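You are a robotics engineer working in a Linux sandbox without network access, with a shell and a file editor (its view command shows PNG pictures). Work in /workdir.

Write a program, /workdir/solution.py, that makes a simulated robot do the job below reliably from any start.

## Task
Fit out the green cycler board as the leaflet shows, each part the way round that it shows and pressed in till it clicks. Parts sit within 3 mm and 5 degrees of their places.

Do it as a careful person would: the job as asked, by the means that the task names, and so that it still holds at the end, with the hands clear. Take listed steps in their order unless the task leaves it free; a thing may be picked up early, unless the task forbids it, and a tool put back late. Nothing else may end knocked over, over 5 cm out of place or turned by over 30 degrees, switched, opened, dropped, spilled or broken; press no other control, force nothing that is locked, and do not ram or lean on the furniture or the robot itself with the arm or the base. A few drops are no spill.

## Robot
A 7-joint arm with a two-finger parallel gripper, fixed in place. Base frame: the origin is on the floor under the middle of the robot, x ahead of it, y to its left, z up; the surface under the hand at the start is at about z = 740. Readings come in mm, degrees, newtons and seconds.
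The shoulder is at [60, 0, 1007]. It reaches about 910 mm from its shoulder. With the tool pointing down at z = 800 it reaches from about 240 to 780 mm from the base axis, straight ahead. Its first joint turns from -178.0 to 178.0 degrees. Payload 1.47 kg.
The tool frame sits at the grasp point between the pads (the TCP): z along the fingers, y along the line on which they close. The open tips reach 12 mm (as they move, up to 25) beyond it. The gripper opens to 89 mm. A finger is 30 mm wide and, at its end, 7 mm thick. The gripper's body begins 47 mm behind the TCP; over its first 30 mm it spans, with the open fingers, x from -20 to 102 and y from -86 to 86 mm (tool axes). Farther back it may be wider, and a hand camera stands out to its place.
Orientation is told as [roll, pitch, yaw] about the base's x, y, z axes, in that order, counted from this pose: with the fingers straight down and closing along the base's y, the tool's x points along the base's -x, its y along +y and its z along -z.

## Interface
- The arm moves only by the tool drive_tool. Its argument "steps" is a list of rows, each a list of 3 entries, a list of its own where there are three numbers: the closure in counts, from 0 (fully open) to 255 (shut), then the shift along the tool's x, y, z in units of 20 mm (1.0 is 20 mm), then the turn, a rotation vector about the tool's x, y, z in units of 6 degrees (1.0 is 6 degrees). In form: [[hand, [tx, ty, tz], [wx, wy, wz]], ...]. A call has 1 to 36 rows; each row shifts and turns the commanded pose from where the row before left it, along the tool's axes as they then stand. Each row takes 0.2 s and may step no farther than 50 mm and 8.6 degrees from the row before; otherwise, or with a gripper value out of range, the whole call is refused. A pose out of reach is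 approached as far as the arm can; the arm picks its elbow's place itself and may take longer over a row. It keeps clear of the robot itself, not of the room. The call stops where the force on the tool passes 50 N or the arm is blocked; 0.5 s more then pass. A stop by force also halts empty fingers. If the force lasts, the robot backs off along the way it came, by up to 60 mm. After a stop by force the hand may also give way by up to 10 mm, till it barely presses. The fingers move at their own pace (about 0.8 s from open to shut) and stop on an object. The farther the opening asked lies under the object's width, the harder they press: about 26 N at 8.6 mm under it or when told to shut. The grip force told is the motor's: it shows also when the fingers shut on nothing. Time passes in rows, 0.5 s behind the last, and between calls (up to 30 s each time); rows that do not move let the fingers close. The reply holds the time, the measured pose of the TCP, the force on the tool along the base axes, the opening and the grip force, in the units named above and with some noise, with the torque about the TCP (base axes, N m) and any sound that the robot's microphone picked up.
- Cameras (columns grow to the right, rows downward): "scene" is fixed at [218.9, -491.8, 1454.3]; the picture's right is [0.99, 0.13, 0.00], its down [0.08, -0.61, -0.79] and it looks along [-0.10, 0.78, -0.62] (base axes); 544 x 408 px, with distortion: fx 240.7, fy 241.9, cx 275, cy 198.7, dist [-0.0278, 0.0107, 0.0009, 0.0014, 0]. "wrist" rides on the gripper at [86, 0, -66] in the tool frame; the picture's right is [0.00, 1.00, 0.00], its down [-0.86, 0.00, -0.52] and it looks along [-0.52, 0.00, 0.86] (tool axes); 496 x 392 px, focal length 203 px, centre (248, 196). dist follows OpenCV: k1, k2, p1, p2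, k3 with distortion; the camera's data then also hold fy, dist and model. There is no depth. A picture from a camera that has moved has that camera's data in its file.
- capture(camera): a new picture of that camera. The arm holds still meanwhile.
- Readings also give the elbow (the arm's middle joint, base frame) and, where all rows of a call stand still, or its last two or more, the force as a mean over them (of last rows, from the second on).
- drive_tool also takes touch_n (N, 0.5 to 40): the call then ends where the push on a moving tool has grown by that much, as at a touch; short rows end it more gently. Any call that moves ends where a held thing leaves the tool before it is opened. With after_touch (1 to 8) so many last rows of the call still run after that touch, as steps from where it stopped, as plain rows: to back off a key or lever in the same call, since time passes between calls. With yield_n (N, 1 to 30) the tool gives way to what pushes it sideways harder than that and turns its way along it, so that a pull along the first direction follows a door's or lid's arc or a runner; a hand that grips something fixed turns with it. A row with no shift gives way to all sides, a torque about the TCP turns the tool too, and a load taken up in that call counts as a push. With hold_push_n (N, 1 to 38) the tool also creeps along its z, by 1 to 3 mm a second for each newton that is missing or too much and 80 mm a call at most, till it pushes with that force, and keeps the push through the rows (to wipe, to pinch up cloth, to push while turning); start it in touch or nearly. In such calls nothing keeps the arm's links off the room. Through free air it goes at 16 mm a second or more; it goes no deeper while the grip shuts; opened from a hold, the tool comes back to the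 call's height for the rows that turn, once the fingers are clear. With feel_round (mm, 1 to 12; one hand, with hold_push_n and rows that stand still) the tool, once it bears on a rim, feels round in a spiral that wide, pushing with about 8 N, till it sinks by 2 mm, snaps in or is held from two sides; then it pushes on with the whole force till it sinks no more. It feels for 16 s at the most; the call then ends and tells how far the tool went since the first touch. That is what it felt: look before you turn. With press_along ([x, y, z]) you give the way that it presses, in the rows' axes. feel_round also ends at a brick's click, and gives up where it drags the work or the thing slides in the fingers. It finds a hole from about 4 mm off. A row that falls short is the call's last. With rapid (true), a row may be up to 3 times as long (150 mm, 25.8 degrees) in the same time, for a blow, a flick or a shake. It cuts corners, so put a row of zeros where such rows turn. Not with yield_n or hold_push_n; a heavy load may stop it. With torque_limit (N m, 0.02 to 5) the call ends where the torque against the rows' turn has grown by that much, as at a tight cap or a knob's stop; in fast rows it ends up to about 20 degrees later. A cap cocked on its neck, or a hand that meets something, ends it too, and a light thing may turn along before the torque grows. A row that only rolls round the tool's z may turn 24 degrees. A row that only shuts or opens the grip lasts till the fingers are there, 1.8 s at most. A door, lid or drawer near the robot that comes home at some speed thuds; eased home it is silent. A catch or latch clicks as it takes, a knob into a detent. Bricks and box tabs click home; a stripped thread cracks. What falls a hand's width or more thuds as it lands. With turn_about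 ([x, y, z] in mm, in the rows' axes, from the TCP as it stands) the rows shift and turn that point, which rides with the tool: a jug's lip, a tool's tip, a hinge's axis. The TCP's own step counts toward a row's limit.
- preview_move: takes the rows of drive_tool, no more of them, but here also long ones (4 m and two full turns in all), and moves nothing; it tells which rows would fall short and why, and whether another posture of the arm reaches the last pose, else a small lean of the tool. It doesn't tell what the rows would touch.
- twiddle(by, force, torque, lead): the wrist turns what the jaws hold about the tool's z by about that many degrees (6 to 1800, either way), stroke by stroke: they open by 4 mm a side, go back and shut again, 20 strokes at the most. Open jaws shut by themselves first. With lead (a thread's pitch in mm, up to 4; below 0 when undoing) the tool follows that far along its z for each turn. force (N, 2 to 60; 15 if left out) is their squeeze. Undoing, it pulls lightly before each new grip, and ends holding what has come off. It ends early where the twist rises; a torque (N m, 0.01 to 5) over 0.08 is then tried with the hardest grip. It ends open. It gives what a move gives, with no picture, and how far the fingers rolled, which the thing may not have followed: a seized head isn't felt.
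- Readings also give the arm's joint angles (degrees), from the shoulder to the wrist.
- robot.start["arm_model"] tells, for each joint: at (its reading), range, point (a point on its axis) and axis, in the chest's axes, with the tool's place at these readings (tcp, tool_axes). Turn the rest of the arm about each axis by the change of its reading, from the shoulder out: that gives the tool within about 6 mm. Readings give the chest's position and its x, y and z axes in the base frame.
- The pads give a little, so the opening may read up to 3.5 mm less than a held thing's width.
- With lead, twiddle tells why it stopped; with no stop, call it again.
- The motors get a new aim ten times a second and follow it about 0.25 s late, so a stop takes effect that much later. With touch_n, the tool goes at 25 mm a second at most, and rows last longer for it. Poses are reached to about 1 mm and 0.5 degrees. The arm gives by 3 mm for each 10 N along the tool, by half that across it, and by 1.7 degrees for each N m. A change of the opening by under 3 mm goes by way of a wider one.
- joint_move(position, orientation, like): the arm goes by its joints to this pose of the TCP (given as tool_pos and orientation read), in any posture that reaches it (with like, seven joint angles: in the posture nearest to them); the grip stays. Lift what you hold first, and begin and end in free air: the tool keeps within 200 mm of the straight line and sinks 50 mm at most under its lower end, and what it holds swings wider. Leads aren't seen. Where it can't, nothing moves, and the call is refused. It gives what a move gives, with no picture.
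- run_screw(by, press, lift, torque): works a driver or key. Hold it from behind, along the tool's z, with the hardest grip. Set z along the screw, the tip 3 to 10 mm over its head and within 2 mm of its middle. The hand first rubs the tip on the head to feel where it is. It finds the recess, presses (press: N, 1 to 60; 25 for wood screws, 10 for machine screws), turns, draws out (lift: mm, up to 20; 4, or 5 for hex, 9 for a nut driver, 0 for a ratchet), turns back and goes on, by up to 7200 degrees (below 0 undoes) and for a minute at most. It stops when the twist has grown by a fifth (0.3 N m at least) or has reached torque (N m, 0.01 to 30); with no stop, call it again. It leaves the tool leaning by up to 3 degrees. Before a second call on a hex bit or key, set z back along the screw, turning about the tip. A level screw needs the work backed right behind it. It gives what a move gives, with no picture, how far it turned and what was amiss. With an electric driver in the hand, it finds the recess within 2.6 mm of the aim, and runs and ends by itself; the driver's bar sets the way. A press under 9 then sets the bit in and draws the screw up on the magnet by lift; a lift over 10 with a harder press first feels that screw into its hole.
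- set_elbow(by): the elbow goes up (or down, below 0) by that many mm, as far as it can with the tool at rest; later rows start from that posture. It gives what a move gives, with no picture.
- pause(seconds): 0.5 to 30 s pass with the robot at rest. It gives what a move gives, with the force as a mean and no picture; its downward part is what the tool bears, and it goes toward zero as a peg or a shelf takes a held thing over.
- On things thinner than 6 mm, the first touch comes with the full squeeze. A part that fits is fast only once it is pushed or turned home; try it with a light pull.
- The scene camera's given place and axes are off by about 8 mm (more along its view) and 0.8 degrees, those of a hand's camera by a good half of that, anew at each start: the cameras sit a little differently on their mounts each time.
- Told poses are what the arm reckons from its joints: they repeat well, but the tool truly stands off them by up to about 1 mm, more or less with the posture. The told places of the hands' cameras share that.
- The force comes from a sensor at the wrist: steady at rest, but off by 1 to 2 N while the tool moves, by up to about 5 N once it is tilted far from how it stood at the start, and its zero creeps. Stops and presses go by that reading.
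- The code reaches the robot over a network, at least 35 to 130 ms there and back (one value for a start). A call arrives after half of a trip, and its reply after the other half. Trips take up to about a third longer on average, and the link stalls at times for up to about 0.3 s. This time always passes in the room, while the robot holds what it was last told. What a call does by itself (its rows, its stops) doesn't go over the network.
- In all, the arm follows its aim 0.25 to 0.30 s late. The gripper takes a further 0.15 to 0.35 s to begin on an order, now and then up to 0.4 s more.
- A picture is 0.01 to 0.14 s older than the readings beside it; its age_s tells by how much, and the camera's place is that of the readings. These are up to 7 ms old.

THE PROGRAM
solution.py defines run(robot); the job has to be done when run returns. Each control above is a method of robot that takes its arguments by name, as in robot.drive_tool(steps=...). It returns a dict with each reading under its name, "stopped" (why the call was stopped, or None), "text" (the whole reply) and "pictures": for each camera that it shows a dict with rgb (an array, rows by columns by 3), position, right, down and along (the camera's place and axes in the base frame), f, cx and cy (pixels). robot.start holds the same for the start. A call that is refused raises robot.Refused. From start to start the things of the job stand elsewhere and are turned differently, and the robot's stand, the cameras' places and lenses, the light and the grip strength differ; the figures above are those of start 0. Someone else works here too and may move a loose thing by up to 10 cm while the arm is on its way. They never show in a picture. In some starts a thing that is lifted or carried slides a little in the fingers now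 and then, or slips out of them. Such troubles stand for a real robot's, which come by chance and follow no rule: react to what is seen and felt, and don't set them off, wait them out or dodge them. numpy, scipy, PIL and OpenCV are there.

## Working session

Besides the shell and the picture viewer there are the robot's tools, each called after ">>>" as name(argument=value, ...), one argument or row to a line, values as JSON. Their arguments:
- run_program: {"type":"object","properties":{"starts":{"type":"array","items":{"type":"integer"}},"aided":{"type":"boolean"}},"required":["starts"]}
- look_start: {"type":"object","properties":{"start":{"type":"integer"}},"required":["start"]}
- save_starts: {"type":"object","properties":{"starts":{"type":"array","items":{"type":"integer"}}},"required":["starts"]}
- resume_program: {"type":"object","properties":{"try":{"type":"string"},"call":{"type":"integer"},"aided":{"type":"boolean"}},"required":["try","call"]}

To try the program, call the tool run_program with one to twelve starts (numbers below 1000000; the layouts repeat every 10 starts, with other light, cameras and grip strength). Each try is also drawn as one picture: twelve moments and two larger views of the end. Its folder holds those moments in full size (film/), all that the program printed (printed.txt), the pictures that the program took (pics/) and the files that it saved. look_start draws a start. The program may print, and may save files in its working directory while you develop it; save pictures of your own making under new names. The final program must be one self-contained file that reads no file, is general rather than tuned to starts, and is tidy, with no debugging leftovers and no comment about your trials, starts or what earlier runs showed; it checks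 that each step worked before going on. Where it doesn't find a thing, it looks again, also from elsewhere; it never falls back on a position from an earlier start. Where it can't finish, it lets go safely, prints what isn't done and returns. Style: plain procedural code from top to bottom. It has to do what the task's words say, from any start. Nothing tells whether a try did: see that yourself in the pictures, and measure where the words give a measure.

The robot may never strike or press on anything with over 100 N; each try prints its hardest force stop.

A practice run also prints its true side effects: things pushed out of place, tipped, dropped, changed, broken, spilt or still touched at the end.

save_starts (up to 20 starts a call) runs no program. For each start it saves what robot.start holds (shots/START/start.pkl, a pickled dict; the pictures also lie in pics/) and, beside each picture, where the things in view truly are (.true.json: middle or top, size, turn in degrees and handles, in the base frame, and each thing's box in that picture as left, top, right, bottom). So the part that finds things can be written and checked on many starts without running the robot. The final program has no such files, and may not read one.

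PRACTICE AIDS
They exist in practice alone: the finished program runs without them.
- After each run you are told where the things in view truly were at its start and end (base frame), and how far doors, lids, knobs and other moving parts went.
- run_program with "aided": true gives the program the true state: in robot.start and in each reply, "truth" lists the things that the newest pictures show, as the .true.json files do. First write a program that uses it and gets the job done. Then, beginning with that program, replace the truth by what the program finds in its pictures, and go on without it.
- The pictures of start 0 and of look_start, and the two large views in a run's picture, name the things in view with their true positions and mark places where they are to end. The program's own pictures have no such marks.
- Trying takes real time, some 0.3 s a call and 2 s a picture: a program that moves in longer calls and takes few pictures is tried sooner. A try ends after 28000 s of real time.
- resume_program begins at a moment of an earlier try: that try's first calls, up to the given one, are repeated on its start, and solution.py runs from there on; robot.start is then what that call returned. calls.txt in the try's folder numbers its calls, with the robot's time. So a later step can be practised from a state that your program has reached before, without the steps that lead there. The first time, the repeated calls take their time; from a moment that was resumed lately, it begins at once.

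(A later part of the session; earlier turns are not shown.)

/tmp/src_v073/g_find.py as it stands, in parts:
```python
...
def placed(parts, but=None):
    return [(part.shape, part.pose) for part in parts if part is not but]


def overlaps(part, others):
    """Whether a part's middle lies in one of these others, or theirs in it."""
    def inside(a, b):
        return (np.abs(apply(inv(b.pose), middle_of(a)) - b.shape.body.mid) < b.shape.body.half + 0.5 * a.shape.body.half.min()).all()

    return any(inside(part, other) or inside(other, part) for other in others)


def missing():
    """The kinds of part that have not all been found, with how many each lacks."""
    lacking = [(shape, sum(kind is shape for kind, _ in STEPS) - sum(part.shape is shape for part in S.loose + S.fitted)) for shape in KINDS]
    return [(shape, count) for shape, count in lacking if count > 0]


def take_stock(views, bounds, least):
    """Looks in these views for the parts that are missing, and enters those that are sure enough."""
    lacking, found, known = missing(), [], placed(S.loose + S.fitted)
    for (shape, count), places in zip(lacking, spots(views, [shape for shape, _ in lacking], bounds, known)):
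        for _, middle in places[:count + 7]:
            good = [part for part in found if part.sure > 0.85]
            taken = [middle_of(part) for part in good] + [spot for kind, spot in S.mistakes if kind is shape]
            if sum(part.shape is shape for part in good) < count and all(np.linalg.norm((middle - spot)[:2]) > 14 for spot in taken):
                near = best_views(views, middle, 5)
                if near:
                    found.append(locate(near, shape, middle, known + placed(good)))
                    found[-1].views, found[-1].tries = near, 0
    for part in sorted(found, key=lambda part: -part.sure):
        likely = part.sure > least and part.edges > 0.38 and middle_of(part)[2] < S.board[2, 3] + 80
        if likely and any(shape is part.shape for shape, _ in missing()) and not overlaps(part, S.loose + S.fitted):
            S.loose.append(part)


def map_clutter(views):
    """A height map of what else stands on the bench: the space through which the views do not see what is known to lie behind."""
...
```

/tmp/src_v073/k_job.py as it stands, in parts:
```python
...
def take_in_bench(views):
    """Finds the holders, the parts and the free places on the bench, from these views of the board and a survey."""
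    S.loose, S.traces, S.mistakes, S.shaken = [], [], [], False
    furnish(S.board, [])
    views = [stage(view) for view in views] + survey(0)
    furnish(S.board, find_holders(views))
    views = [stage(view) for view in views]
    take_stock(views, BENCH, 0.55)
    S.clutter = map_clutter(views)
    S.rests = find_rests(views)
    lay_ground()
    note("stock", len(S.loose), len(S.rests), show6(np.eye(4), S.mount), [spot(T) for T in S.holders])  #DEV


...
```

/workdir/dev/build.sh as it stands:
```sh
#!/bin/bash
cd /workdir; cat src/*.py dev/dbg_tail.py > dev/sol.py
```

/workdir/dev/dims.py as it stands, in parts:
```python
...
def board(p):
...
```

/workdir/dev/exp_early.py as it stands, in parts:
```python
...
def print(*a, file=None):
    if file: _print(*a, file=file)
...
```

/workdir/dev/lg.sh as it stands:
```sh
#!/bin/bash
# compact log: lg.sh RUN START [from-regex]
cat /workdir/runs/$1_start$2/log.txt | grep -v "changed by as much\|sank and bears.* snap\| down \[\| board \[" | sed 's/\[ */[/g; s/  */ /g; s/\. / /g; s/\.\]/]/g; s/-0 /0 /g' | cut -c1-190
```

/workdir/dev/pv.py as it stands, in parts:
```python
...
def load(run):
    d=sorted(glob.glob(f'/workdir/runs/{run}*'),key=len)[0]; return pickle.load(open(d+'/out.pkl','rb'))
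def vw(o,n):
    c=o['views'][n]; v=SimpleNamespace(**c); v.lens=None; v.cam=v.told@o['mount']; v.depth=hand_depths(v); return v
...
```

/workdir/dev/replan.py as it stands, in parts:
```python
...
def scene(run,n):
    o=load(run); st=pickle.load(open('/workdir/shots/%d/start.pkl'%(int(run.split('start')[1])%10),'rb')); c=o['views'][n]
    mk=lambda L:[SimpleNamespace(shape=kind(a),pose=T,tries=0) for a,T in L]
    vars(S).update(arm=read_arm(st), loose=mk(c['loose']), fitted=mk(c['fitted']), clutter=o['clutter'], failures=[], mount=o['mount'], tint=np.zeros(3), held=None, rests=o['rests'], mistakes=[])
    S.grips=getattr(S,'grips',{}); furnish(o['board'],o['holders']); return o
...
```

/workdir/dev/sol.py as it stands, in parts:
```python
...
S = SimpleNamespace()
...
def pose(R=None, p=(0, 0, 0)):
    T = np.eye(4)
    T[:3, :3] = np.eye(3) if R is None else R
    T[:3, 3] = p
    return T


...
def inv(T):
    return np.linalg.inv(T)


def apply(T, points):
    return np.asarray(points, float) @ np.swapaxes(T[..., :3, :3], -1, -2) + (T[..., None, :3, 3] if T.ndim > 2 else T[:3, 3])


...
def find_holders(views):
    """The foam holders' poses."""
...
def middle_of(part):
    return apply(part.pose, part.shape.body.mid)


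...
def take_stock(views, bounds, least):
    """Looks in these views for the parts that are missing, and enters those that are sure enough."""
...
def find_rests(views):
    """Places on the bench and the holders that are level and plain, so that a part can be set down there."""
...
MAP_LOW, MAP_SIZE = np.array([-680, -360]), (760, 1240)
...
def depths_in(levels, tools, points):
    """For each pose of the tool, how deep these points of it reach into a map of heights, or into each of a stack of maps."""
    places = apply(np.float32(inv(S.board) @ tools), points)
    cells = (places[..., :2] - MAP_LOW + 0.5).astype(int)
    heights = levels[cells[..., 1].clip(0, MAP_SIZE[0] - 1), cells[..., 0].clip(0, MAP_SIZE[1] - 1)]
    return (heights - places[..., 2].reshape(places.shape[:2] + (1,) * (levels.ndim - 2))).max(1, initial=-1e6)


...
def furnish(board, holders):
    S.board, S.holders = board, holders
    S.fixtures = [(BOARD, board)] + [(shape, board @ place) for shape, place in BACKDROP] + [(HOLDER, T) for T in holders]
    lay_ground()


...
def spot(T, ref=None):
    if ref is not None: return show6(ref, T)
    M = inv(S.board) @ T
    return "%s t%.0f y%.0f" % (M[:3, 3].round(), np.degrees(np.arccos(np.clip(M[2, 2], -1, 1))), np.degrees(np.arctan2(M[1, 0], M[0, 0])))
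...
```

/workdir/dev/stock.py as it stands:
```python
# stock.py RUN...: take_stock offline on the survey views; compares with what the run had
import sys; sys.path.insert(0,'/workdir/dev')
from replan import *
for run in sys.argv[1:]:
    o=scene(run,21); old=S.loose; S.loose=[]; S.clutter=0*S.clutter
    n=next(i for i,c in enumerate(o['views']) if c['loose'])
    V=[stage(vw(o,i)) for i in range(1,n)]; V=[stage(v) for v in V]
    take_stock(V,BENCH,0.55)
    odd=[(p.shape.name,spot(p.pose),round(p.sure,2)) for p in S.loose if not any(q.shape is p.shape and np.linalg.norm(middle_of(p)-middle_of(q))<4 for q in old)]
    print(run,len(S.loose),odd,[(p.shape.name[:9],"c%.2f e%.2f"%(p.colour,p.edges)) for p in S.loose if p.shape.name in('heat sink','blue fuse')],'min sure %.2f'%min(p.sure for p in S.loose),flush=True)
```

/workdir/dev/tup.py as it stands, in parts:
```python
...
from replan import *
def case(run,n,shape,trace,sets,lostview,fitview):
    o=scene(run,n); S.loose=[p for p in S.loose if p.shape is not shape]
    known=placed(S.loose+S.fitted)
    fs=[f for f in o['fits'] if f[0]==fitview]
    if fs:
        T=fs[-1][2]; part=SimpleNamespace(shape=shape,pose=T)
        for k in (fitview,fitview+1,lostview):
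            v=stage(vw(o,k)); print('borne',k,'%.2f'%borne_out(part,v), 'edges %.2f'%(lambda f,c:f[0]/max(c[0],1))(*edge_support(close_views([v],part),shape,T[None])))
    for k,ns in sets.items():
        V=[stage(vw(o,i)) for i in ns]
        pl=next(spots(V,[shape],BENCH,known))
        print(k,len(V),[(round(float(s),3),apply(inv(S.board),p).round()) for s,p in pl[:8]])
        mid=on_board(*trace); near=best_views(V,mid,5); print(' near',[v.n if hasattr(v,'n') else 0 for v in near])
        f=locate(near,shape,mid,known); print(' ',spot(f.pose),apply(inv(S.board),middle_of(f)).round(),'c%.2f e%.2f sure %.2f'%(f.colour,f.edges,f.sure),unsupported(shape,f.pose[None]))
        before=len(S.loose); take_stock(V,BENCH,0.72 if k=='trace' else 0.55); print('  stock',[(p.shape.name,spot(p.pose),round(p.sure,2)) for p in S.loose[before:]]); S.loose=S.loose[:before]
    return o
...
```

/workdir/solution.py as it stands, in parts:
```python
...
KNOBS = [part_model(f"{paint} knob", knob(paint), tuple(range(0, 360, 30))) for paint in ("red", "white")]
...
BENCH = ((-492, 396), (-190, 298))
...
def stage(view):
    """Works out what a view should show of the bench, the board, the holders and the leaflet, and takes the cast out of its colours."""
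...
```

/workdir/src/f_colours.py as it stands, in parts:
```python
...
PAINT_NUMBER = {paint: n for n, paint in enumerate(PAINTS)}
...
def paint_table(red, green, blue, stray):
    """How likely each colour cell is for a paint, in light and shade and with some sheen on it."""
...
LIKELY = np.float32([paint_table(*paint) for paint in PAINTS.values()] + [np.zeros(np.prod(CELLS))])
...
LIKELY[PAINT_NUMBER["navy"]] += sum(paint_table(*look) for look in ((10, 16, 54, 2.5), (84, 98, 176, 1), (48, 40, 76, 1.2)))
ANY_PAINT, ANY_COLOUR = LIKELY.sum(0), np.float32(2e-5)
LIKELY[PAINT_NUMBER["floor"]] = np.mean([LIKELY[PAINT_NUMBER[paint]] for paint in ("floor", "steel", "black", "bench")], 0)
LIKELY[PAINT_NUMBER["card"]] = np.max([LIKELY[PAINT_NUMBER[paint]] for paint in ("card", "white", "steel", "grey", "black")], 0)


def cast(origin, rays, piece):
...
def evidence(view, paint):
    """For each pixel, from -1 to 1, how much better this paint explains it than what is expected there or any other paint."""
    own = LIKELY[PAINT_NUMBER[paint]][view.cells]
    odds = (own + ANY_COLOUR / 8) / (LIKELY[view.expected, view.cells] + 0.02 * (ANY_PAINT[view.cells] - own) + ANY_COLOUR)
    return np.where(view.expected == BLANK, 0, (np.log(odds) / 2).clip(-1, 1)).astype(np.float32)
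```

```bash
cd /workdir && cp -r src /tmp/src_v077 && python - <<'EOF'
import re
p='src/f_colours.py'; s=open(p).read()
s=s.replace('''ANY_PAINT, ANY_COLOUR = LIKELY.sum(0), np.float32(2e-5)
''','''ANY_PAINT, ANY_COLOUR = LIKELY.sum(0), np.float32(2e-5)
# The sides of a part that stands on a holder take on the foam's hue.
LIKELY[PAINT_NUMBER["black"]] += 0.5 * paint_table(58, 38, 37, 1.2)
LIKELY[PAINT_NUMBER["steel"]] += 0.3 * paint_table(126, 90, 88, 1.2)
''')
open(p,'w').write(s)
p='src/g_find.py'; s=open(p).read()
s=s.replace('''    """Looks in these views for the parts that are missing, and enters those that are sure enough."""
    lacking, found, known = missing(), [], placed(S.loose + S.fitted)
''','''    """Looks in these views for the parts that are missing, and enters those that are sure enough. One that is beyond doubt may have
    fallen on a known part and pushed it aside."""
    lacking, found, known, first_new = missing(), [], placed(S.loose + S.fitted), len(S.loose)
''')
s=s.replace('''        if likely and any(shape is part.shape for shape, _ in missing()) and not overlaps(part, S.loose + S.fitted):
''','''        rivals = S.fitted + (S.loose[first_new:] if part.sure > 0.85 else S.loose)
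        if likely and any(shape is part.shape for shape, _ in missing()) and not overlaps(part, rivals):
''')
open(p,'w').write(s)
EOF
dev/build.sh; OMP_NUM_THREADS=1 python dev/tup.py 0 2 > /tmp/t0.txt 2>&1 & OMP_NUM_THREADS=1 python dev/tup.py 8 > /tmp/t8.txt 2>&1; wait; cat /tmp/t0.txt /tmp/t8.txt; ls runs | tail -60 | tr '\n' ' '
```

```text
/workdir/dev/sol.py:798: RuntimeWarning: invalid value encountered in log
  return np.where(view.expected == BLANK, 0, (np.log(odds) / 2).clip(-1, 1)).astype(np.float32)
borne 240 0.61 edges 0.65
borne 241 0.33 edges 0.53
borne 242 0.59 edges 0.60
trace 3 [(0.092, array([ 264., -118.,   47.]))]
 near [0, 0, 0]
  [ 268. -122.   44.] t89 y-74 [ 265. -116.   44.] c0.31 e0.70 sure 0.85 [0.]
  stock [('display', '[ 268. -122.   44.] t89 y-66', np.float64(0.85))]
s90 17 [(0.075, array([-464.,  -10.,    7.])), (0.059, array([-312.,   98.,    7.])), (0.057, array([-256.,   98.,    7.])), (0.049, array([-208.,   98.,    7.])), (0.046, array([-456.,   54.,    7.])), (0.04, array([-416.,  -10.,    7.]))]
 near [0, 0, 0, 0, 0]
  [ 268. -122.   45.] t90 y-140 [ 265. -116.   45.] c0.62 e0.62 sure 0.92 [0.]
  stock []
trace 3 [(0.18, array([156.,  26.,  31.])), (0.172, array([188.,  18.,  15.]))]
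 near [0, 0, 0]
  [172.  18.  32.] t143 y-11 [168.  15.  26.] c0.77 e0.69 sure 0.99 [0.]
  stock []
s90 17 [(0.258, array([188.,  10.,  15.]))]
 near [0, 0, 0, 0, 0]
  [172.  17.  31.] t144 y-10 [169.  14.  25.] c0.68 e0.47 sure 0.77 [0.]
  stock []
/workdir/dev/sol.py:798: RuntimeWarning: invalid value encountered in log
  return np.where(view.expected == BLANK, 0, (np.log(odds) / 2).clip(-1, 1)).astype(np.float32)
borne 147 0.55 edges 0.72
borne 148 0.17 edges 0.40
borne 149 nan edges 0.45
trace 3 [(0.052, array([-456., -146.,    7.]))]
 near [0, 0, 0]
  [-330.  -35.   46.] t90 y-151 [-324.  -32.   46.] c0.24 e0.65 sure 0.77 [0.]
  stock []
s90 17 []
 near [0, 0, 0, 0, 0]
  [-330.  -29.   46.] t89 y-21 [-329.  -36.   46.] cnan e0.13 sure nan [0.]
  stock []
059_start79 060_start81 060_start85 060_start86 060_start87 060_start89 061_start90 061_start91 061_start92 061_start93 061_start94 062_start1 062_start11 062_start21 062_start31 062_start41 064_start91 065_start91 066_start91 067_start93 068_start3 068_start6 068_start8 069_start1 069_start11 069_start71 069_start81 069_start91 070_start101 070_start103 070_start95 070_start96 070_start97 071_start111 071_start80 071_start82 071_start98 071_start99 072_start120 072_start121 072_start123 072_start131 072_start133 073_start140 073_start141 073_start142 073_start143 073_start144 074_start145 074_start146 074_start147 074_start148 074_start149 075_start145 077_start145 078_start0 078_start2 078_start4 078_start7 078_start8 
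```

```bash
cd /workdir && python - <<'EOF'
p='src/f_colours.py'; s=open(p).read()
a='ANY_PAINT, ANY_COLOUR = LIKELY.sum(0), np.float32(2e-5)\n'
s=s.replace(a,'')
b='LIKELY[PAINT_NUMBER["steel"]] += 0.3 * paint_table(126, 90, 88, 1.2)\n'
s=s.replace(b,b+a)
open(p,'w').write(s)
p='dev/tup.py'; s=open(p).read()
s=s.replace("def case(","""import sol as _s
G=take_stock.__globals__; _loc=G['locate']
def loud(v,sh,mid,oth,seeds=()):
    f=_loc(v,sh,mid,oth,seeds); print('     loc',sh.name,apply(inv(S.board),mid).round(),'->',apply(inv(S.board),middle_of(f)).round(),spot(f.pose),'c%.2f e%.2f'%(f.colour,f.edges)); return f
G['locate']=loud
def case(""").replace("import sol as _s\n","")
open(p,'w').write(s)
EOF
dev/build.sh; OMP_NUM_THREADS=1 python dev/tup.py 2 > /tmp/t0.txt 2>&1 & OMP_NUM_THREADS=1 python dev/tup.py 8 > /tmp/t8.txt 2>&1; wait; cat /tmp/t0.txt /tmp/t8.txt | grep -v "loc terminal\|loc yellow\|near"
```

```text
trace 3 [(0.18, array([156.,  26.,  31.])), (0.171, array([188.,  18.,  15.]))]
  [172.  18.  32.] t142 y169 [168.  15.  26.] c0.78 e0.68 sure 0.98 [0.]
     loc heat sink [156.  26.  31.] -> [170.  18.  29.] [173.  24.  32.] t117 y-12 c0.70 e0.36
     loc heat sink [188.  18.  15.] -> [176.  15.  36.] [183.  16.  40.] t117 y160 c0.73 e0.27
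  stock []
s90 17 [(0.257, array([188.,  10.,  15.]))]
  [172.  18.  32.] t141 y168 [169.  14.  26.] c0.68 e0.61 sure 0.91 [0.]
     loc heat sink [188.  10.  15.] -> [168.  14.  25.] [172.  17.  32.] t144 y-12 c0.67 e0.49
  stock []
borne 147 0.54 edges 0.72
borne 148 0.16 edges 0.40
borne 149 -0.11 edges 0.45
trace 3 [(0.161, array([-460.,   50.,   11.])), (0.148, array([-468.,  -10.,   11.])), (0.11, array([-328.,  -34.,   47.])), (0.086, array([-416.,   -6.,   11.])), (0.054, array([-460., -142.,    7.])), (0.045, array([-416., -126.,    7.])), (0.042, array([-416.,  -86.,    7.]))]
  [-330.  -35.   46.] t90 y-151 [-324.  -32.   46.] c0.24 e0.65 sure 0.77 [0.]
     loc converter [-460.   50.   11.] -> [-458.   54.  126.] [-461.   59.  127.] t94 y28 c0.09 e0.38
     loc converter [-468.  -10.   11.] -> [-472.  -18.    7.] [-467.  -18.    3.] t59 y-96 c0.10 e0.21
     loc converter [-328.  -34.   47.] -> [-324.  -32.   46.] [-330.  -35.   46.] t90 y-151 c0.24 e0.65
     loc converter [-416.   -6.   11.] -> [-419.  -16.   30.] [-425.  -14.   31.] t102 y156 c-0.19 e0.20
     loc converter [-460. -142.    7.] -> [-455. -137.   19.] [-452. -134.   14.] t46 y-50 c-0.57 e0.15
     loc converter [-416. -126.    7.] -> [-420. -125.   30.] [-426. -122.   30.] t87 y-94 c-0.40 e0.15
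     loc converter [-416.  -86.    7.] -> [-412.  -80.   22.] [-407.  -79.   19.] t60 y-76 c-0.51 e0.14
  stock [('converter', '[-330.  -35.   46.] t90 y-151', np.float64(0.77))]
s90 17 [(0.158, array([-468.,  -14.,    7.])), (0.148, array([-460.,   54.,    7.])), (0.132, array([-420.,  -10.,    7.])), (0.061, array([-332.,  -26.,   47.])), (0.056, array([-472., -122.,    7.])), (0.048, array([-416., -110.,    7.]))]
  [-330.  -35.   46.] t90 y-126 [-324.  -32.   46.] c0.30 e0.66 sure 0.81 [0.]
     loc converter [-468.  -14.    7.] -> [-476.  -21.   28.] [-478.  -16.   31.] t123 y-149 c0.00 e0.13
     loc converter [-460.   54.    7.] -> [-459.   54.   34.] [-458.   47.   34.] t93 y178 c0.51 e0.30
     loc converter [-420.  -10.    7.] -> [-411.  -22.   20.] [-406.  -23.   17.] t61 y-100 c-0.25 e0.17
     loc converter [-332.  -26.   47.] -> [-324.  -32.   46.] [-330.  -35.   46.] t90 y-126 c0.30 e0.65
     loc converter [-472. -122.    7.] -> [-467. -117.   13.] [-461. -116.   10.] t63 y-81 c-0.40 e0.14
     loc converter [-416. -110.    7.] -> [-422. -108.   17.] [-428. -108.   18.] t96 y89 c-0.52 e0.22
  stock [('converter', '[-330.  -35.   46.] t90 y-126', np.float64(0.81))]
```

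```bash
cd /workdir && sed -i 's/S.loose\[first_new:\] if part.sure > 0.85 else/S.loose[first_new:] if part.sure > 0.75 else/; s/One that is beyond doubt may have/One that is plain to see may have/' src/g_find.py && dev/build.sh; dev/lg.sh 078 8 | awk '($1>=2419 && $1<=2990)' | cut -c1-130 | head -50; echo; for r in 070 071 072 078 060; do cat runs/${r}_start*/log.txt; done | grep "refit" | sed 's/.*refit \([a-z]* *[a-z]*\) \([0-9]\) .* c\([-0-9.]*\) e\([0-9.]*\).*/\1|\2|\3|\4/' | python -c "
import sys,collections
d=collections.defaultdict(list)
for l in sys.stdin:
    a=l.strip().split('|')
    if len(a)==4: d[a[0].strip()].append((float(a[3]),float(a[2])))
for k,v in d.items(): v.sort(); print(k,len(v),v[:7])
"
```

```text
2419 #230 lost white knob [129 -80 79] t0 y-169
2532 #251 refit white knob 4 [-464 65 8] t84 y-167 c0.63 e0.35 lead 0.06
2538 #252 refit white knob 5 [-463 65 8] t84 y-166 c0.64 e0.31 lead 0.00
2544 #253 refit white knob 5 [-463 64 4] t95 y-1 c0.73 e0.38 lead 0.02
2552 #254 refit white knob 5 [-463 64 3] t94 y178 c0.72 e0.40 lead 0.04
2552 #254 pinch white knob [-463 64 3] t94 y178 15.8 w20 tilt 0
2564 #255 track [0.2 -0.2 0 0.3] c0.59 e0.25
2571 #256 refit white knob 2 [-472 54 8] t78 y83 c0.88 e0.42 lead 0.08
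2578 #257 refit white knob 2 [-472 54 9] t78 y84 c0.89 e0.44 lead 0.08
2583 #258 refit white knob 2 [-466 47 11] t95 y179 c0.77 e0.37 lead 0.03
2591 #259 refit white knob 3 [-464 64 4] t94 y0 c0.88 e0.39 lead 0.02
2591 #259 plan white knob 28.4 seat [-464 64 4] t94 y0 tilt 64.0 30.0 [30 30] carry 3.4 press 18.1
2598 #259 > stopped in row 6: F passed its limit at 50 N (the readings are from af None [-0.6 0 0.7] 30.4
2608 #260 refit white knob 4 [-464 64 4] t95 y46 c0.86 e0.41 lead 0.02
2615 #261 refit white knob 4 [-464 47 3] t83 y1 c0.84 e0.38 lead 0.00
2621 #262 refit white knob 4 [-466 46 11] t93 y-36 c0.72 e0.32 lead 0.00
2630 #263 refit white knob 4 [-464 64 4] t93 y-116 c0.80 e0.35 lead 0.03
2630 #263 pinch white knob [-464 64 4] t93 y-116 18.0 w20 tilt 0
2644 #264 track [0.1 -0.1 0.1 0.2] c0.74 e0.21
2651 #265 refit white knob 2 [-454 53 10] t88 y142 c0.93 e0.47 lead 0.05
2659 #266 refit white knob 2 [-457 54 8] t69 y102 c0.86 e0.37 lead 0.04
2664 #267 refit white knob 2 [-465 63 10] t88 y179 c0.92 e0.42 lead 0.03
2670 #268 lost white knob [-465 63 10] t88 y179
2693 #272 refit white knob 3 [-465 46 5] t83 y-83 c0.81 e0.56 lead 0.00
2700 #273 refit white knob 3 [-467 62 11] t100 y1 c0.79 e0.37 lead 0.01
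2709 #274 refit white knob 3 [-463 64 8] t89 y178 c0.71 e0.35 lead 0.03
2717 #275 refit white knob 3 [-463 64 8] t88 y-40 c0.65 e0.31 lead 0.05
2717 #275 plan white knob 17.0 seat [-463 64 8] t88 y-40 tilt 58.0 30.0 [30 30] carry 2.3 press 6.2
2727 #275 > stopped in row 8: F passed its limit at 50 N (the readings are from af None [-3.3 -3.8 -2 ] 30.0
2738 #276 refit white knob 4 [-463 64 8] t89 y177 c0.71 e0.31 lead 0.04
2746 #277 refit white knob 4 [-463 64 9] t87 y-97 c0.70 e0.29 lead 0.03
2752 #278 refit white knob 4 [-463 64 9] t90 y-3 c0.71 e0.30 lead 0.01
2752 #278 lost white knob [-463 64 9] t90 y-3
2984 #318 checked 14 14
2984 #318 ==== step 12 converter
2989 #319 refit converter 4 [-362 -53 15] t22 y-164 c0.84 e0.76 lead 0.09

converter 194 [(0.48, 0.9), (0.5, 0.98), (0.5, 1.02), (0.51, 0.94), (0.51, 1.0), (0.51, 1.01), (0.52, 0.96)]
blue relay 56 [(0.54, 0.9), (0.58, 0.84), (0.59, 0.85), (0.59, 1.0), (0.6, 0.85), (0.61, 0.9), (0.61, 0.99)]
grey relay 61 [(0.53, 0.82), (0.55, 0.96), (0.56, 1.05), (0.58, 0.5), (0.58, 1.07), (0.59, 1.03), (0.6, 0.94)]
red fuse 43 [(0.55, 0.78), (0.57, 0.84), (0.58, 0.83), (0.6, 0.66), (0.6, 0.85), (0.61, 0.65), (0.61, 0.73)]
yellow fuse 48 [(0.51, 0.7), (0.58, 0.89), (0.59, 0.75), (0.59, 0.83), (0.61, 0.76), (0.61, 0.84), (0.62, 0.76)]
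blue fuse 138 [(0.55, 0.74), (0.57, 0.94), (0.58, 0.73), (0.58, 0.94), (0.59, 0.81), (0.59, 0.81), (0.59, 0.85)]
green fuse 33 [(0.52, 0.71), (0.55, 0.75), (0.58, 0.75), (0.62, 0.71), (0.63, 0.77), (0.64, 0.78), (0.65, 0.89)]
terminal block 142 [(0.38, 0.62), (0.41, 0.64), (0.47, 0.75), (0.47, 0.91), (0.51, 0.74), (0.51, 0.8), (0.52, 0.68)]
heat sink 65 [(0.38, 0.82), (0.38, 1.33), (0.38, 1.35), (0.38, 1.35), (0.4, 0.77), (0.4, 0.82), (0.41, 0.83)]
display 102 [(0.31, 1.04), (0.33, 1.05), (0.41, 0.92), (0.48, 0.92), (0.48, 1.54), (0.51, 1.46), (0.52, 0.87)]
red knob 94 [(0.37, 0.62), (0.39, 0.65), (0.43, 0.72), (0.44, 0.76), (0.45, 0.68), (0.48, 0.57), (0.49, 0.8)]
white knob 52 [(0.29, 0.7), (0.3, 0.71), (0.31, 0.64), (0.31, 0.65), (0.31, 0.71), (0.32, 0.72), (0.35, 0.63)]
```

```bash
cd /workdir && OMP_NUM_THREADS=1 python - <<'EOF'
import sys; sys.path.insert(0,'/workdir/dev')
from replan import *
ims=[]
for r in ('078_start8','078_start0','078_start2','078_start4'):
    o=load(r); c=o['clutter']
    print(r,[c[y-MAP_LOW[1],x-MAP_LOW[0]] for x,y in ((-464,64),(-464,54),(-465,46),(-454,53),(-468,-12),(-420,-10))])
    im=cv2.applyColorMap(np.uint8(np.clip(c*4,0,255)),cv2.COLORMAP_JET)[::-1][60:640,150:1120]
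    ims.append(cv2.resize(im,None,fx=.5,fy=.5,interpolation=cv2.INTER_AREA))
cv2.imwrite('/tmp/a.png',np.vstack([np.hstack(ims[:2]),np.hstack(ims[2:])]))
EOF
```

```text
078_start8 [np.float32(0.0), np.float32(15.0), np.float32(35.0), np.float32(15.0), np.float32(20.0), np.float32(20.0)]
078_start0 [np.float32(0.0), np.float32(45.0), np.float32(25.0), np.float32(45.0), np.float32(25.0), np.float32(20.0)]
078_start2 [np.float32(0.0), np.float32(15.0), np.float32(35.0), np.float32(15.0), np.float32(25.0), np.float32(20.0)]
078_start4 [np.float32(0.0), np.float32(45.0), np.float32(25.0), np.float32(35.0), np.float32(25.0), np.float32(25.0)]
```

View /tmp/a.png

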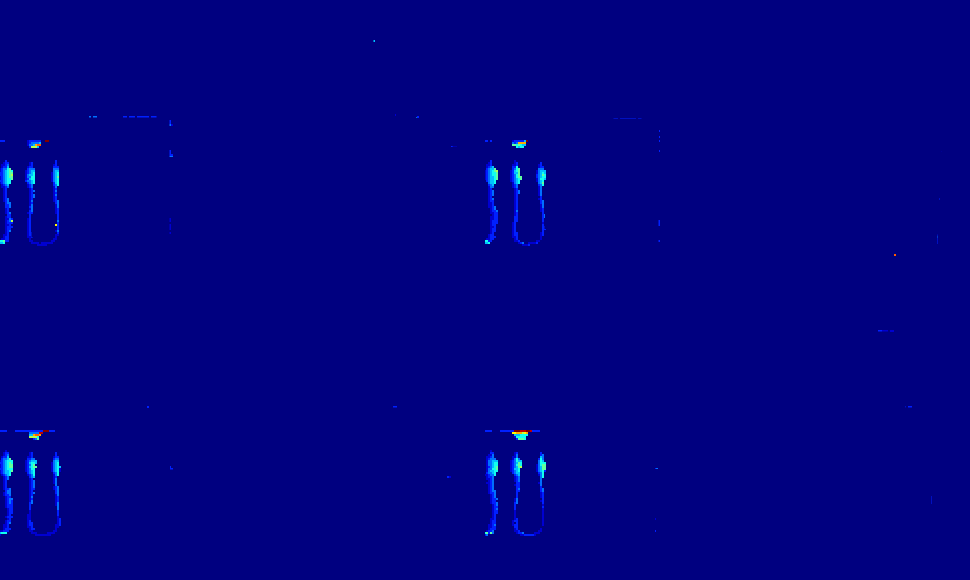

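```bash
cd /workdir && python - <<'EOF'
p='src/g_find.py'; s=open(p).read()
s=s.replace('''        likely = part.sure > least and part.edges > 0.38 and middle_of(part)[2] < S.board[2, 3] + 80
''','''        in_clutter = depths_in(S.clutter, part.pose[None], part.shape.rim)[0] > 5
        likely = part.sure > least and part.edges > (0.52 if in_clutter else 0.38) and middle_of(part)[2] < S.board[2, 3] + 80
''')
open(p,'w').write(s)
EOF
dev/build.sh
(OMP_NUM_THREADS=1 python dev/stock.py 072_start120 072_start121 071_start82 072_start123 057_start74 > /tmp/s1.txt 2>&1 & OMP_NUM_THREADS=1 python dev/stock.py 070_start95 070_start96 070_start97 071_start98 071_start99 > /tmp/s2.txt 2>&1; wait); cat /tmp/s1.txt /tmp/s2.txt
```

```text
072_start120 17 [] [('blue fuse', 'c0.83 e0.60'), ('heat sink', 'c1.12 e0.60')] min sure 0.78
072_start121 17 [] [('blue fuse', 'c0.82 e0.76'), ('heat sink', 'c1.05 e0.54')] min sure 0.84
071_start82 17 [] [('blue fuse', 'c0.77 e0.56'), ('heat sink', 'c1.19 e0.46')] min sure 0.69
072_start123 17 [] [('blue fuse', 'c0.75 e0.56'), ('heat sink', 'c0.99 e0.50')] min sure 0.80
057_start74 17 [] [('blue fuse', 'c0.96 e0.75'), ('heat sink', 'c1.08 e0.52')] min sure 0.82
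070_start95 17 [] [('blue fuse', 'c0.83 e0.66'), ('heat sink', 'c1.19 e0.53')] min sure 0.79
070_start96 17 [] [('blue fuse', 'c0.92 e0.70'), ('heat sink', 'c1.21 e0.53')] min sure 0.83
070_start97 17 [] [('blue fuse', 'c0.88 e0.56'), ('heat sink', 'c1.04 e0.50')] min sure 0.76
071_start98 17 [] [('blue fuse', 'c0.88 e0.65'), ('heat sink', 'c0.97 e0.50')] min sure 0.80
071_start99 17 [] [('blue fuse', 'c0.90 e0.76'), ('heat sink', 'c1.16 e0.49')] min sure 0.79
```

```bash
cd /workdir && python - <<'EOF'
p='src/g_find.py'; s=open(p).read()
s=s.replace('''        in_clutter = depths_in(S.clutter, part.pose[None], part.shape.rim)[0] > 5
        likely = part.sure > least and part.edges > (0.52 if in_clutter else 0.38) and''','''        suspect = S.all_found and depths_in(S.clutter, part.pose[None], part.shape.rim)[0] > 5
        likely = part.sure > least and part.edges > (0.55 if suspect else 0.38) and''')
s=s.replace('''    """Looks in these views for the parts that are missing, and enters those that are sure enough. One that is plain to see may have
    fallen on a known part and pushed it aside."""''','''    """Looks in these views for the parts that are missing, and enters those that are sure enough. One that is plain to see may have
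    fallen on a known part and pushed it aside. One that lies where other things were mapped needs better proof."""''')
open(p,'w').write(s)
p='src/k_job.py'; s=open(p).read()
s=s.replace('''    S.loose, S.traces, S.mistakes, S.shaken = [], [], [], False
''','''    S.loose, S.traces, S.mistakes, S.shaken, S.all_found = [], [], [], False, False
''')
s=s.replace('''    S.clutter = map_clutter(views)
''','''    S.clutter, S.all_found = map_clutter(views), not missing()
''')
open(p,'w').write(s)
p='dev/replan.py'; s=open(p).read()
s=s.replace("mistakes=[])","mistakes=[], all_found=True)"); open(p,'w').write(s)
EOF
dev/build.sh; cat > /tmp/tk.py <<'EOF'
import sys; sys.path.insert(0,'/workdir/dev')
from tup import *
o=scene('078_start8',231); S.loose=[p for p in S.loose if p.shape is not KNOBS[1]]
G['missing']=lambda: [(KNOBS[1],1)] if not any(p.shape is KNOBS[1] for p in S.loose) else []
for ns in (range(234,251),range(279,296)):
    V=[stage(vw(o,i)) for i in ns]; b=len(S.loose); take_stock(V,BENCH,0.55); print('stock',[(p.shape.name,spot(p.pose)) for p in S.loose[b:]]); S.loose=S.loose[:b]
EOF
OMP_NUM_THREADS=1 python /tmp/tk.py > /tmp/t8.txt 2>&1 & OMP_NUM_THREADS=1 python dev/tup.py 2 0 > /tmp/t0.txt 2>&1; wait; grep "stock" /tmp/t0.txt; cat /tmp/t8.txt | cut -c1-130; cat dev/final.sh; dev/final.sh; diff dev/final_v073.py solution.py
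```

```text
  stock [('display', '[ 268. -122.   44.] t89 y-67', np.float64(0.84))]
  stock [('display', '[ 268. -122.   45.] t90 y-126', np.float64(0.92))]
  stock []
  stock [('heat sink', '[172.  17.  32.] t144 y-12', np.float64(0.79))]
     loc white knob [-420.  -10.    7.] -> [-421.  -10.    6.] [-425.   -2.    5.] t83 y87 c0.44 e0.33
     loc white knob [-468.  -14.    7.] -> [-470.  -10.    7.] [-474.   -2.    7.] t86 y-159 c0.44 e0.28
     loc white knob [-460.   54.    7.] -> [-461.   52.   10.] [-469.   52.   11.] t93 y-66 c0.42 e0.42
     loc white knob [388. 262.  47.] -> [411. 261.  14.] [418. 259.  10.] t63 y-92 c0.55 e0.13
     loc white knob [-420.  -66.    7.] -> [-413.  -62.   12.] [-422.  -63.   13.] t96 y97 c-0.59 e0.20
     loc white knob [-472. -130.    7.] -> [-477. -133.   11.] [-470. -132.    7.] t61 y-167 c-0.62 e0.19
     loc white knob [-472.  -78.    3.] -> [-463.  -77.   10.] [-464.  -86.   11.] t94 y51 c-0.67 e0.10
     loc white knob [-416. -114.    7.] -> [-420. -112.   13.] [-412. -109.   11.] t77 y-74 c-0.63 e0.19
stock []
     loc white knob [-420.  -10.    7.] -> [-421.  -10.    7.] [-425.   -3.    7.] t92 y-152 c0.41 e0.22
     loc white knob [-472.  -14.    7.] -> [-466.   -9.    9.] [-467.  -17.    7.] t79 y-79 c0.34 e0.28
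     loc white knob [-460.   54.    7.] -> [-463.   56.    8.] [-464.   55.   -1.] t8 y32 c0.66 e0.27
     loc white knob [-420.  -66.    3.] -> [-420.  -64.   10.] [-425.  -71.   10.] t94 y145 c-0.57 e0.13
     loc white knob [388. 258.  47.] -> [403. 249.  58.] [406. 246.  51.] t29 y86 c0.86 e0.11
     loc white knob [-472. -138.    3.] -> [-473. -137.   13.] [-467. -134.    8.] t53 y-152 c-0.65 e0.13
     loc white knob [-472.  -78.    3.] -> [-466.  -69.   15.] [-472.  -74.   19.] t123 y-4 c-0.62 e0.14
     loc white knob [-416. -102.    3.] -> [-417. -105.   13.] [-410. -102.   10.] t74 y111 c-0.60 e0.12
stock []
#!/bin/bash
cd /workdir; cat src/*.py | grep -v '#DEV$' > solution.py; python -c "import solution"; wc -l solution.py
2214 solution.py
508,509c508,512
< # What stands fixed round the board, in the board's frame: the leaflet, the wall, the row of instruments and the poster behind them.
< BACKDROP = [(model([box(0, 75, 422, 153, 0, 320, None)], 99), shift(0, 108.5, 1) @ turn("x", -33)),
---
> LEAFLET = model([box(0, 1.5, 422, 6, 0, 320, None)], 99)
> 
> # What stands fixed round the board, in the board's frame: the leaflet, its foot, the wall, the row of instruments and the poster behind them.
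> BACKDROP = [(LEAFLET, shift(0, 108.5, 1) @ turn("x", -33)),
>             (model([box(0, 96, 422, 192, 0, 0.8, "card")], 99), shift(0, 108.5)),
675c678
<           "screen": (140, 147, 112, 1)}
---
>           "screen": (140, 147, 112, 1), "card": (200, 184, 160, 1.5)}
701a705,707
> # The sides of a part that stands on a holder take on the foam's hue.
> LIKELY[PAINT_NUMBER["black"]] += 0.5 * paint_table(58, 38, 37, 1.2)
> LIKELY[PAINT_NUMBER["steel"]] += 0.3 * paint_table(126, 90, 88, 1.2)
703a710
> LIKELY[PAINT_NUMBER["card"]] = np.max([LIKELY[PAINT_NUMBER[paint]] for paint in ("card", "white", "steel", "grey", "black")], 0)
1016,1017c1023,1025
<     """Looks in these views for the parts that are missing, and enters those that are sure enough."""
<     lacking, found, known = missing(), [], placed(S.loose + S.fitted)
---
>     """Looks in these views for the parts that are missing, and enters those that are sure enough. One that is plain to see may have
>     fallen on a known part and pushed it aside. One that lies where other things were mapped needs better proof."""
>     lacking, found, known, first_new = missing(), [], placed(S.loose + S.fitted), len(S.loose)
1028,1029c1036,1039
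<         likely = part.sure > least and part.edges > 0.38 and middle_of(part)[2] < S.board[2, 3] + 80
<         if likely and any(shape is part.shape for shape, _ in missing()) and not overlaps(part, S.loose + S.fitted):
---
>         suspect = S.all_found and depths_in(S.clutter, part.pose[None], part.shape.rim)[0] > 5
>         likely = part.sure > least and part.edges > (0.55 if suspect else 0.38) and middle_of(part)[2] < S.board[2, 3] + 80
>         rivals = S.fitted + (S.loose[first_new:] if part.sure > 0.75 else S.loose)
>         if likely and any(shape is part.shape for shape, _ in missing()) and not overlaps(part, rivals):
1103,1105c1113,1116
<     """Maps the things that stay where they are."""
<     S.heights = height_map(S.fixtures + placed(S.fitted), np.zeros(MAP_SIZE, np.float32))
<     S.ground_high, S.ground_low = (spread_out(S.heights, np.ones((5, 5), np.uint8)) for spread_out in (cv2.dilate, cv2.erode))
---
>     """Maps the things that stay where they are. A part can lie under the leaflet, but the hand keeps over it."""
>     under = height_map([thing for thing in S.fixtures if thing[0] is not LEAFLET] + placed(S.fitted), np.zeros(MAP_SIZE, np.float32))
>     S.heights = height_map([thing for thing in S.fixtures if thing[0] is LEAFLET], under)
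>     S.ground_high, S.ground_low = cv2.dilate(S.heights, np.ones((5, 5), np.uint8)), cv2.erode(under, np.ones((5, 5), np.uint8))
2157c2168
<     S.loose, S.traces, S.mistakes, S.shaken = [], [], [], False
---
>     S.loose, S.traces, S.mistakes, S.shaken, S.all_found = [], [], [], False, False
2163c2174
<     S.clutter = map_clutter(views)
---
>     S.clutter, S.all_found = map_clutter(views), not missing()
```

```bash
cd /workdir && cat > /tmp/tc.py <<'EOF'
import sys; sys.path.insert(0,'/workdir/dev')
from replan import *
for run in sys.argv[1:]:
    o=load(run); n=next(i for i,c in enumerate(o['views']) if c['loose']); o=scene(run,n); S.clutter=0*S.clutter
    old=S.holders; furnish(S.board,[]); V=[stage(vw(o,i)) for i in range(1,n)]; H=find_holders(V); furnish(S.board,H)
    V=[stage(v) for v in V]; c=map_clutter(V); S.clutter=c; r=find_rests(V)
    right=slice(-395-MAP_LOW[0],None)
    print(run,'holders off',[round(min(np.linalg.norm((h-g)[:3,3]) for g in old),1) for h in H],'clutter cells new/old',(c[:,right]>5).sum(),(o['clutter'][:,right]>5).sum(),'max',c[:,right].max(),o['clutter'][:,right].max(),'rests',len(r),len(o['rests']),flush=True)
EOF
(OMP_NUM_THREADS=1 python /tmp/tc.py 072_start120 070_start103 057_start74 071_start82 072_start121 > /tmp/s1.txt 2>&1 & OMP_NUM_THREADS=1 python /tmp/tc.py 070_start95 070_start96 070_start97 071_start98 071_start99 > /tmp/s2.txt 2>&1; wait); cat /tmp/s1.txt /tmp/s2.txt
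```

```text
072_start120 holders off [np.float64(0.0), np.float64(0.0)] clutter cells new/old 816 465 max 85.0 85.0 rests 35 35
070_start103 holders off [np.float64(0.0), np.float64(0.0)] clutter cells new/old 413 413 max 15.0 15.0 rests 30 30
057_start74 holders off [np.float64(0.0), np.float64(0.0)] clutter cells new/old 349 220 max 20.0 10.0 rests 30 30
071_start82 holders off [np.float64(0.0), np.float64(0.0)] clutter cells new/old 764 547 max 35.0 15.0 rests 31 31
072_start121 holders off [np.float64(0.1), np.float64(5.6)] clutter cells new/old 145 76 max 15.0 15.0 rests 32 27
070_start95 holders off [np.float64(0.0), np.float64(0.0)] clutter cells new/old 496 340 max 40.0 40.0 rests 25 25
070_start96 holders off [np.float64(0.0), np.float64(0.0)] clutter cells new/old 67 29 max 15.0 15.0 rests 29 29
070_start97 holders off [np.float64(0.0), np.float64(0.0)] clutter cells new/old 586 523 max 30.0 15.0 rests 33 33
071_start98 holders off [np.float64(0.0), np.float64(0.0)] clutter cells new/old 558 513 max 15.0 15.0 rests 36 36
071_start99 holders off [np.float64(0.0), np.float64(0.0)] clutter cells new/old 59 23 max 25.0 10.0 rests 27 27
```

```bash
cd /workdir && python - <<'EOF'
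p='src/f_colours.py'; s=open(p).read()
a='ANY_PAINT, ANY_COLOUR = LIKELY.sum(0), np.float32(2e-5)\n'
c='LIKELY[PAINT_NUMBER["card"]] = np.max([LIKELY[PAINT_NUMBER[paint]] for paint in ("card", "white", "steel", "grey", "black")], 0)\n'
blk='''# The sides of a part that stands on a holder take on the foam's hue.
LIKELY[PAINT_NUMBER["black"]] += 0.5 * paint_table(58, 38, 37, 1.2)
LIKELY[PAINT_NUMBER["steel"]] += 0.3 * paint_table(126, 90, 88, 1.2)
'''
assert blk in s and c in s
s=s.replace(blk,'').replace(c,c+blk)
s=s.replace("0.02 * (ANY_PAINT[view.cells] - own) +","0.02 * (ANY_PAINT[view.cells] - own).clip(0) +")
open(p,'w').write(s)
EOF
dev/build.sh; sed -n 33,44p src/f_colours.py
(OMP_NUM_THREADS=1 python /tmp/tc.py 072_start120 057_start74 071_start82 071_start99 > /tmp/s1.txt 2>&1; OMP_NUM_THREADS=1 python dev/stock.py 072_start120 072_start121 071_start82 072_start123 057_start74 >> /tmp/s1.txt 2>&1) & (OMP_NUM_THREADS=1 python dev/tup.py 0 8 2>&1 | grep "borne\|stock" > /tmp/s2.txt;  OMP_NUM_THREADS=1 python dev/stock.py 070_start95 070_start96 070_start97 071_start98 071_start99 >> /tmp/s2.txt 2>&1); wait; cat /tmp/s1.txt /tmp/s2.txt
```

```text
LIKELY = np.float32([paint_table(*paint) for paint in PAINTS.values()] + [np.zeros(np.prod(CELLS))])
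# The heat sink's metal looks different where it mirrors shade, the lamps or the foam.
LIKELY[PAINT_NUMBER["navy"]] += sum(paint_table(*look) for look in ((10, 16, 54, 2.5), (84, 98, 176, 1), (48, 40, 76, 1.2)))
ANY_PAINT, ANY_COLOUR = LIKELY.sum(0), np.float32(2e-5)
LIKELY[PAINT_NUMBER["floor"]] = np.mean([LIKELY[PAINT_NUMBER[paint]] for paint in ("floor", "steel", "black", "bench")], 0)
LIKELY[PAINT_NUMBER["card"]] = np.max([LIKELY[PAINT_NUMBER[paint]] for paint in ("card", "white", "steel", "grey", "black")], 0)
# The sides of a part that stands on a holder take on the foam's hue.
LIKELY[PAINT_NUMBER["black"]] += 0.5 * paint_table(58, 38, 37, 1.2)
LIKELY[PAINT_NUMBER["steel"]] += 0.3 * paint_table(126, 90, 88, 1.2)


072_start120 holders off [np.float64(0.0), np.float64(0.0)] clutter cells new/old 456 465 max 85.0 85.0 rests 35 35
057_start74 holders off [np.float64(0.0), np.float64(0.0)] clutter cells new/old 223 220 max 20.0 10.0 rests 30 30
071_start82 holders off [np.float64(0.0), np.float64(0.0)] clutter cells new/old 550 547 max 35.0 15.0 rests 31 31
071_start99 holders off [np.float64(0.0), np.float64(0.0)] clutter cells new/old 47 23 max 25.0 10.0 rests 27 27
072_start120 17 [] [('blue fuse', 'c0.83 e0.60'), ('heat sink', 'c1.12 e0.60')] min sure 0.77
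072_start121 17 [] [('blue fuse', 'c0.82 e0.76'), ('heat sink', 'c1.05 e0.54')] min sure 0.84
071_start82 17 [] [('blue fuse', 'c0.77 e0.56'), ('heat sink', 'c1.19 e0.46')] min sure 0.69
072_start123 17 [] [('blue fuse', 'c0.76 e0.56'), ('heat sink', 'c0.99 e0.50')] min sure 0.80
057_start74 17 [] [('blue fuse', 'c0.96 e0.75'), ('heat sink', 'c1.08 e0.52')] min sure 0.82
borne 240 0.61 edges 0.65
borne 241 0.33 edges 0.53
borne 242 0.58 edges 0.60
  stock [('display', '[ 268. -122.   44.] t89 y-66', np.float64(0.85))]
  stock [('display', '[ 268. -122.   45.] t90 y-175', np.float64(0.92))]
borne 147 0.55 edges 0.72
borne 148 0.16 edges 0.40
borne 149 -0.11 edges 0.45
  stock [('converter', '[-330.  -35.   46.] t90 y-151', np.float64(0.77))]
  stock [('converter', '[-330.  -35.   46.] t90 y-126', np.float64(0.81))]
070_start95 17 [] [('blue fuse', 'c0.83 e0.66'), ('heat sink', 'c1.19 e0.53')] min sure 0.79
070_start96 17 [] [('blue fuse', 'c0.92 e0.70'), ('heat sink', 'c1.21 e0.53')] min sure 0.83
070_start97 17 [] [('blue fuse', 'c0.88 e0.56'), ('heat sink', 'c1.04 e0.50')] min sure 0.76
071_start98 17 [] [('blue fuse', 'c0.88 e0.65'), ('heat sink', 'c0.85 e0.49')] min sure 0.79
071_start99 17 [] [('blue fuse', 'c0.90 e0.76'), ('heat sink', 'c1.16 e0.49')] min sure 0.79
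```

```bash
cd /workdir && dev/final.sh && cp solution.py dev/final_v079.py && grep -n "DEV\|note(\|keep_\|pickle\|open(" solution.py; python -m pyflakes solution.py 2>/dev/null | head
```

```text
2214 solution.py
```

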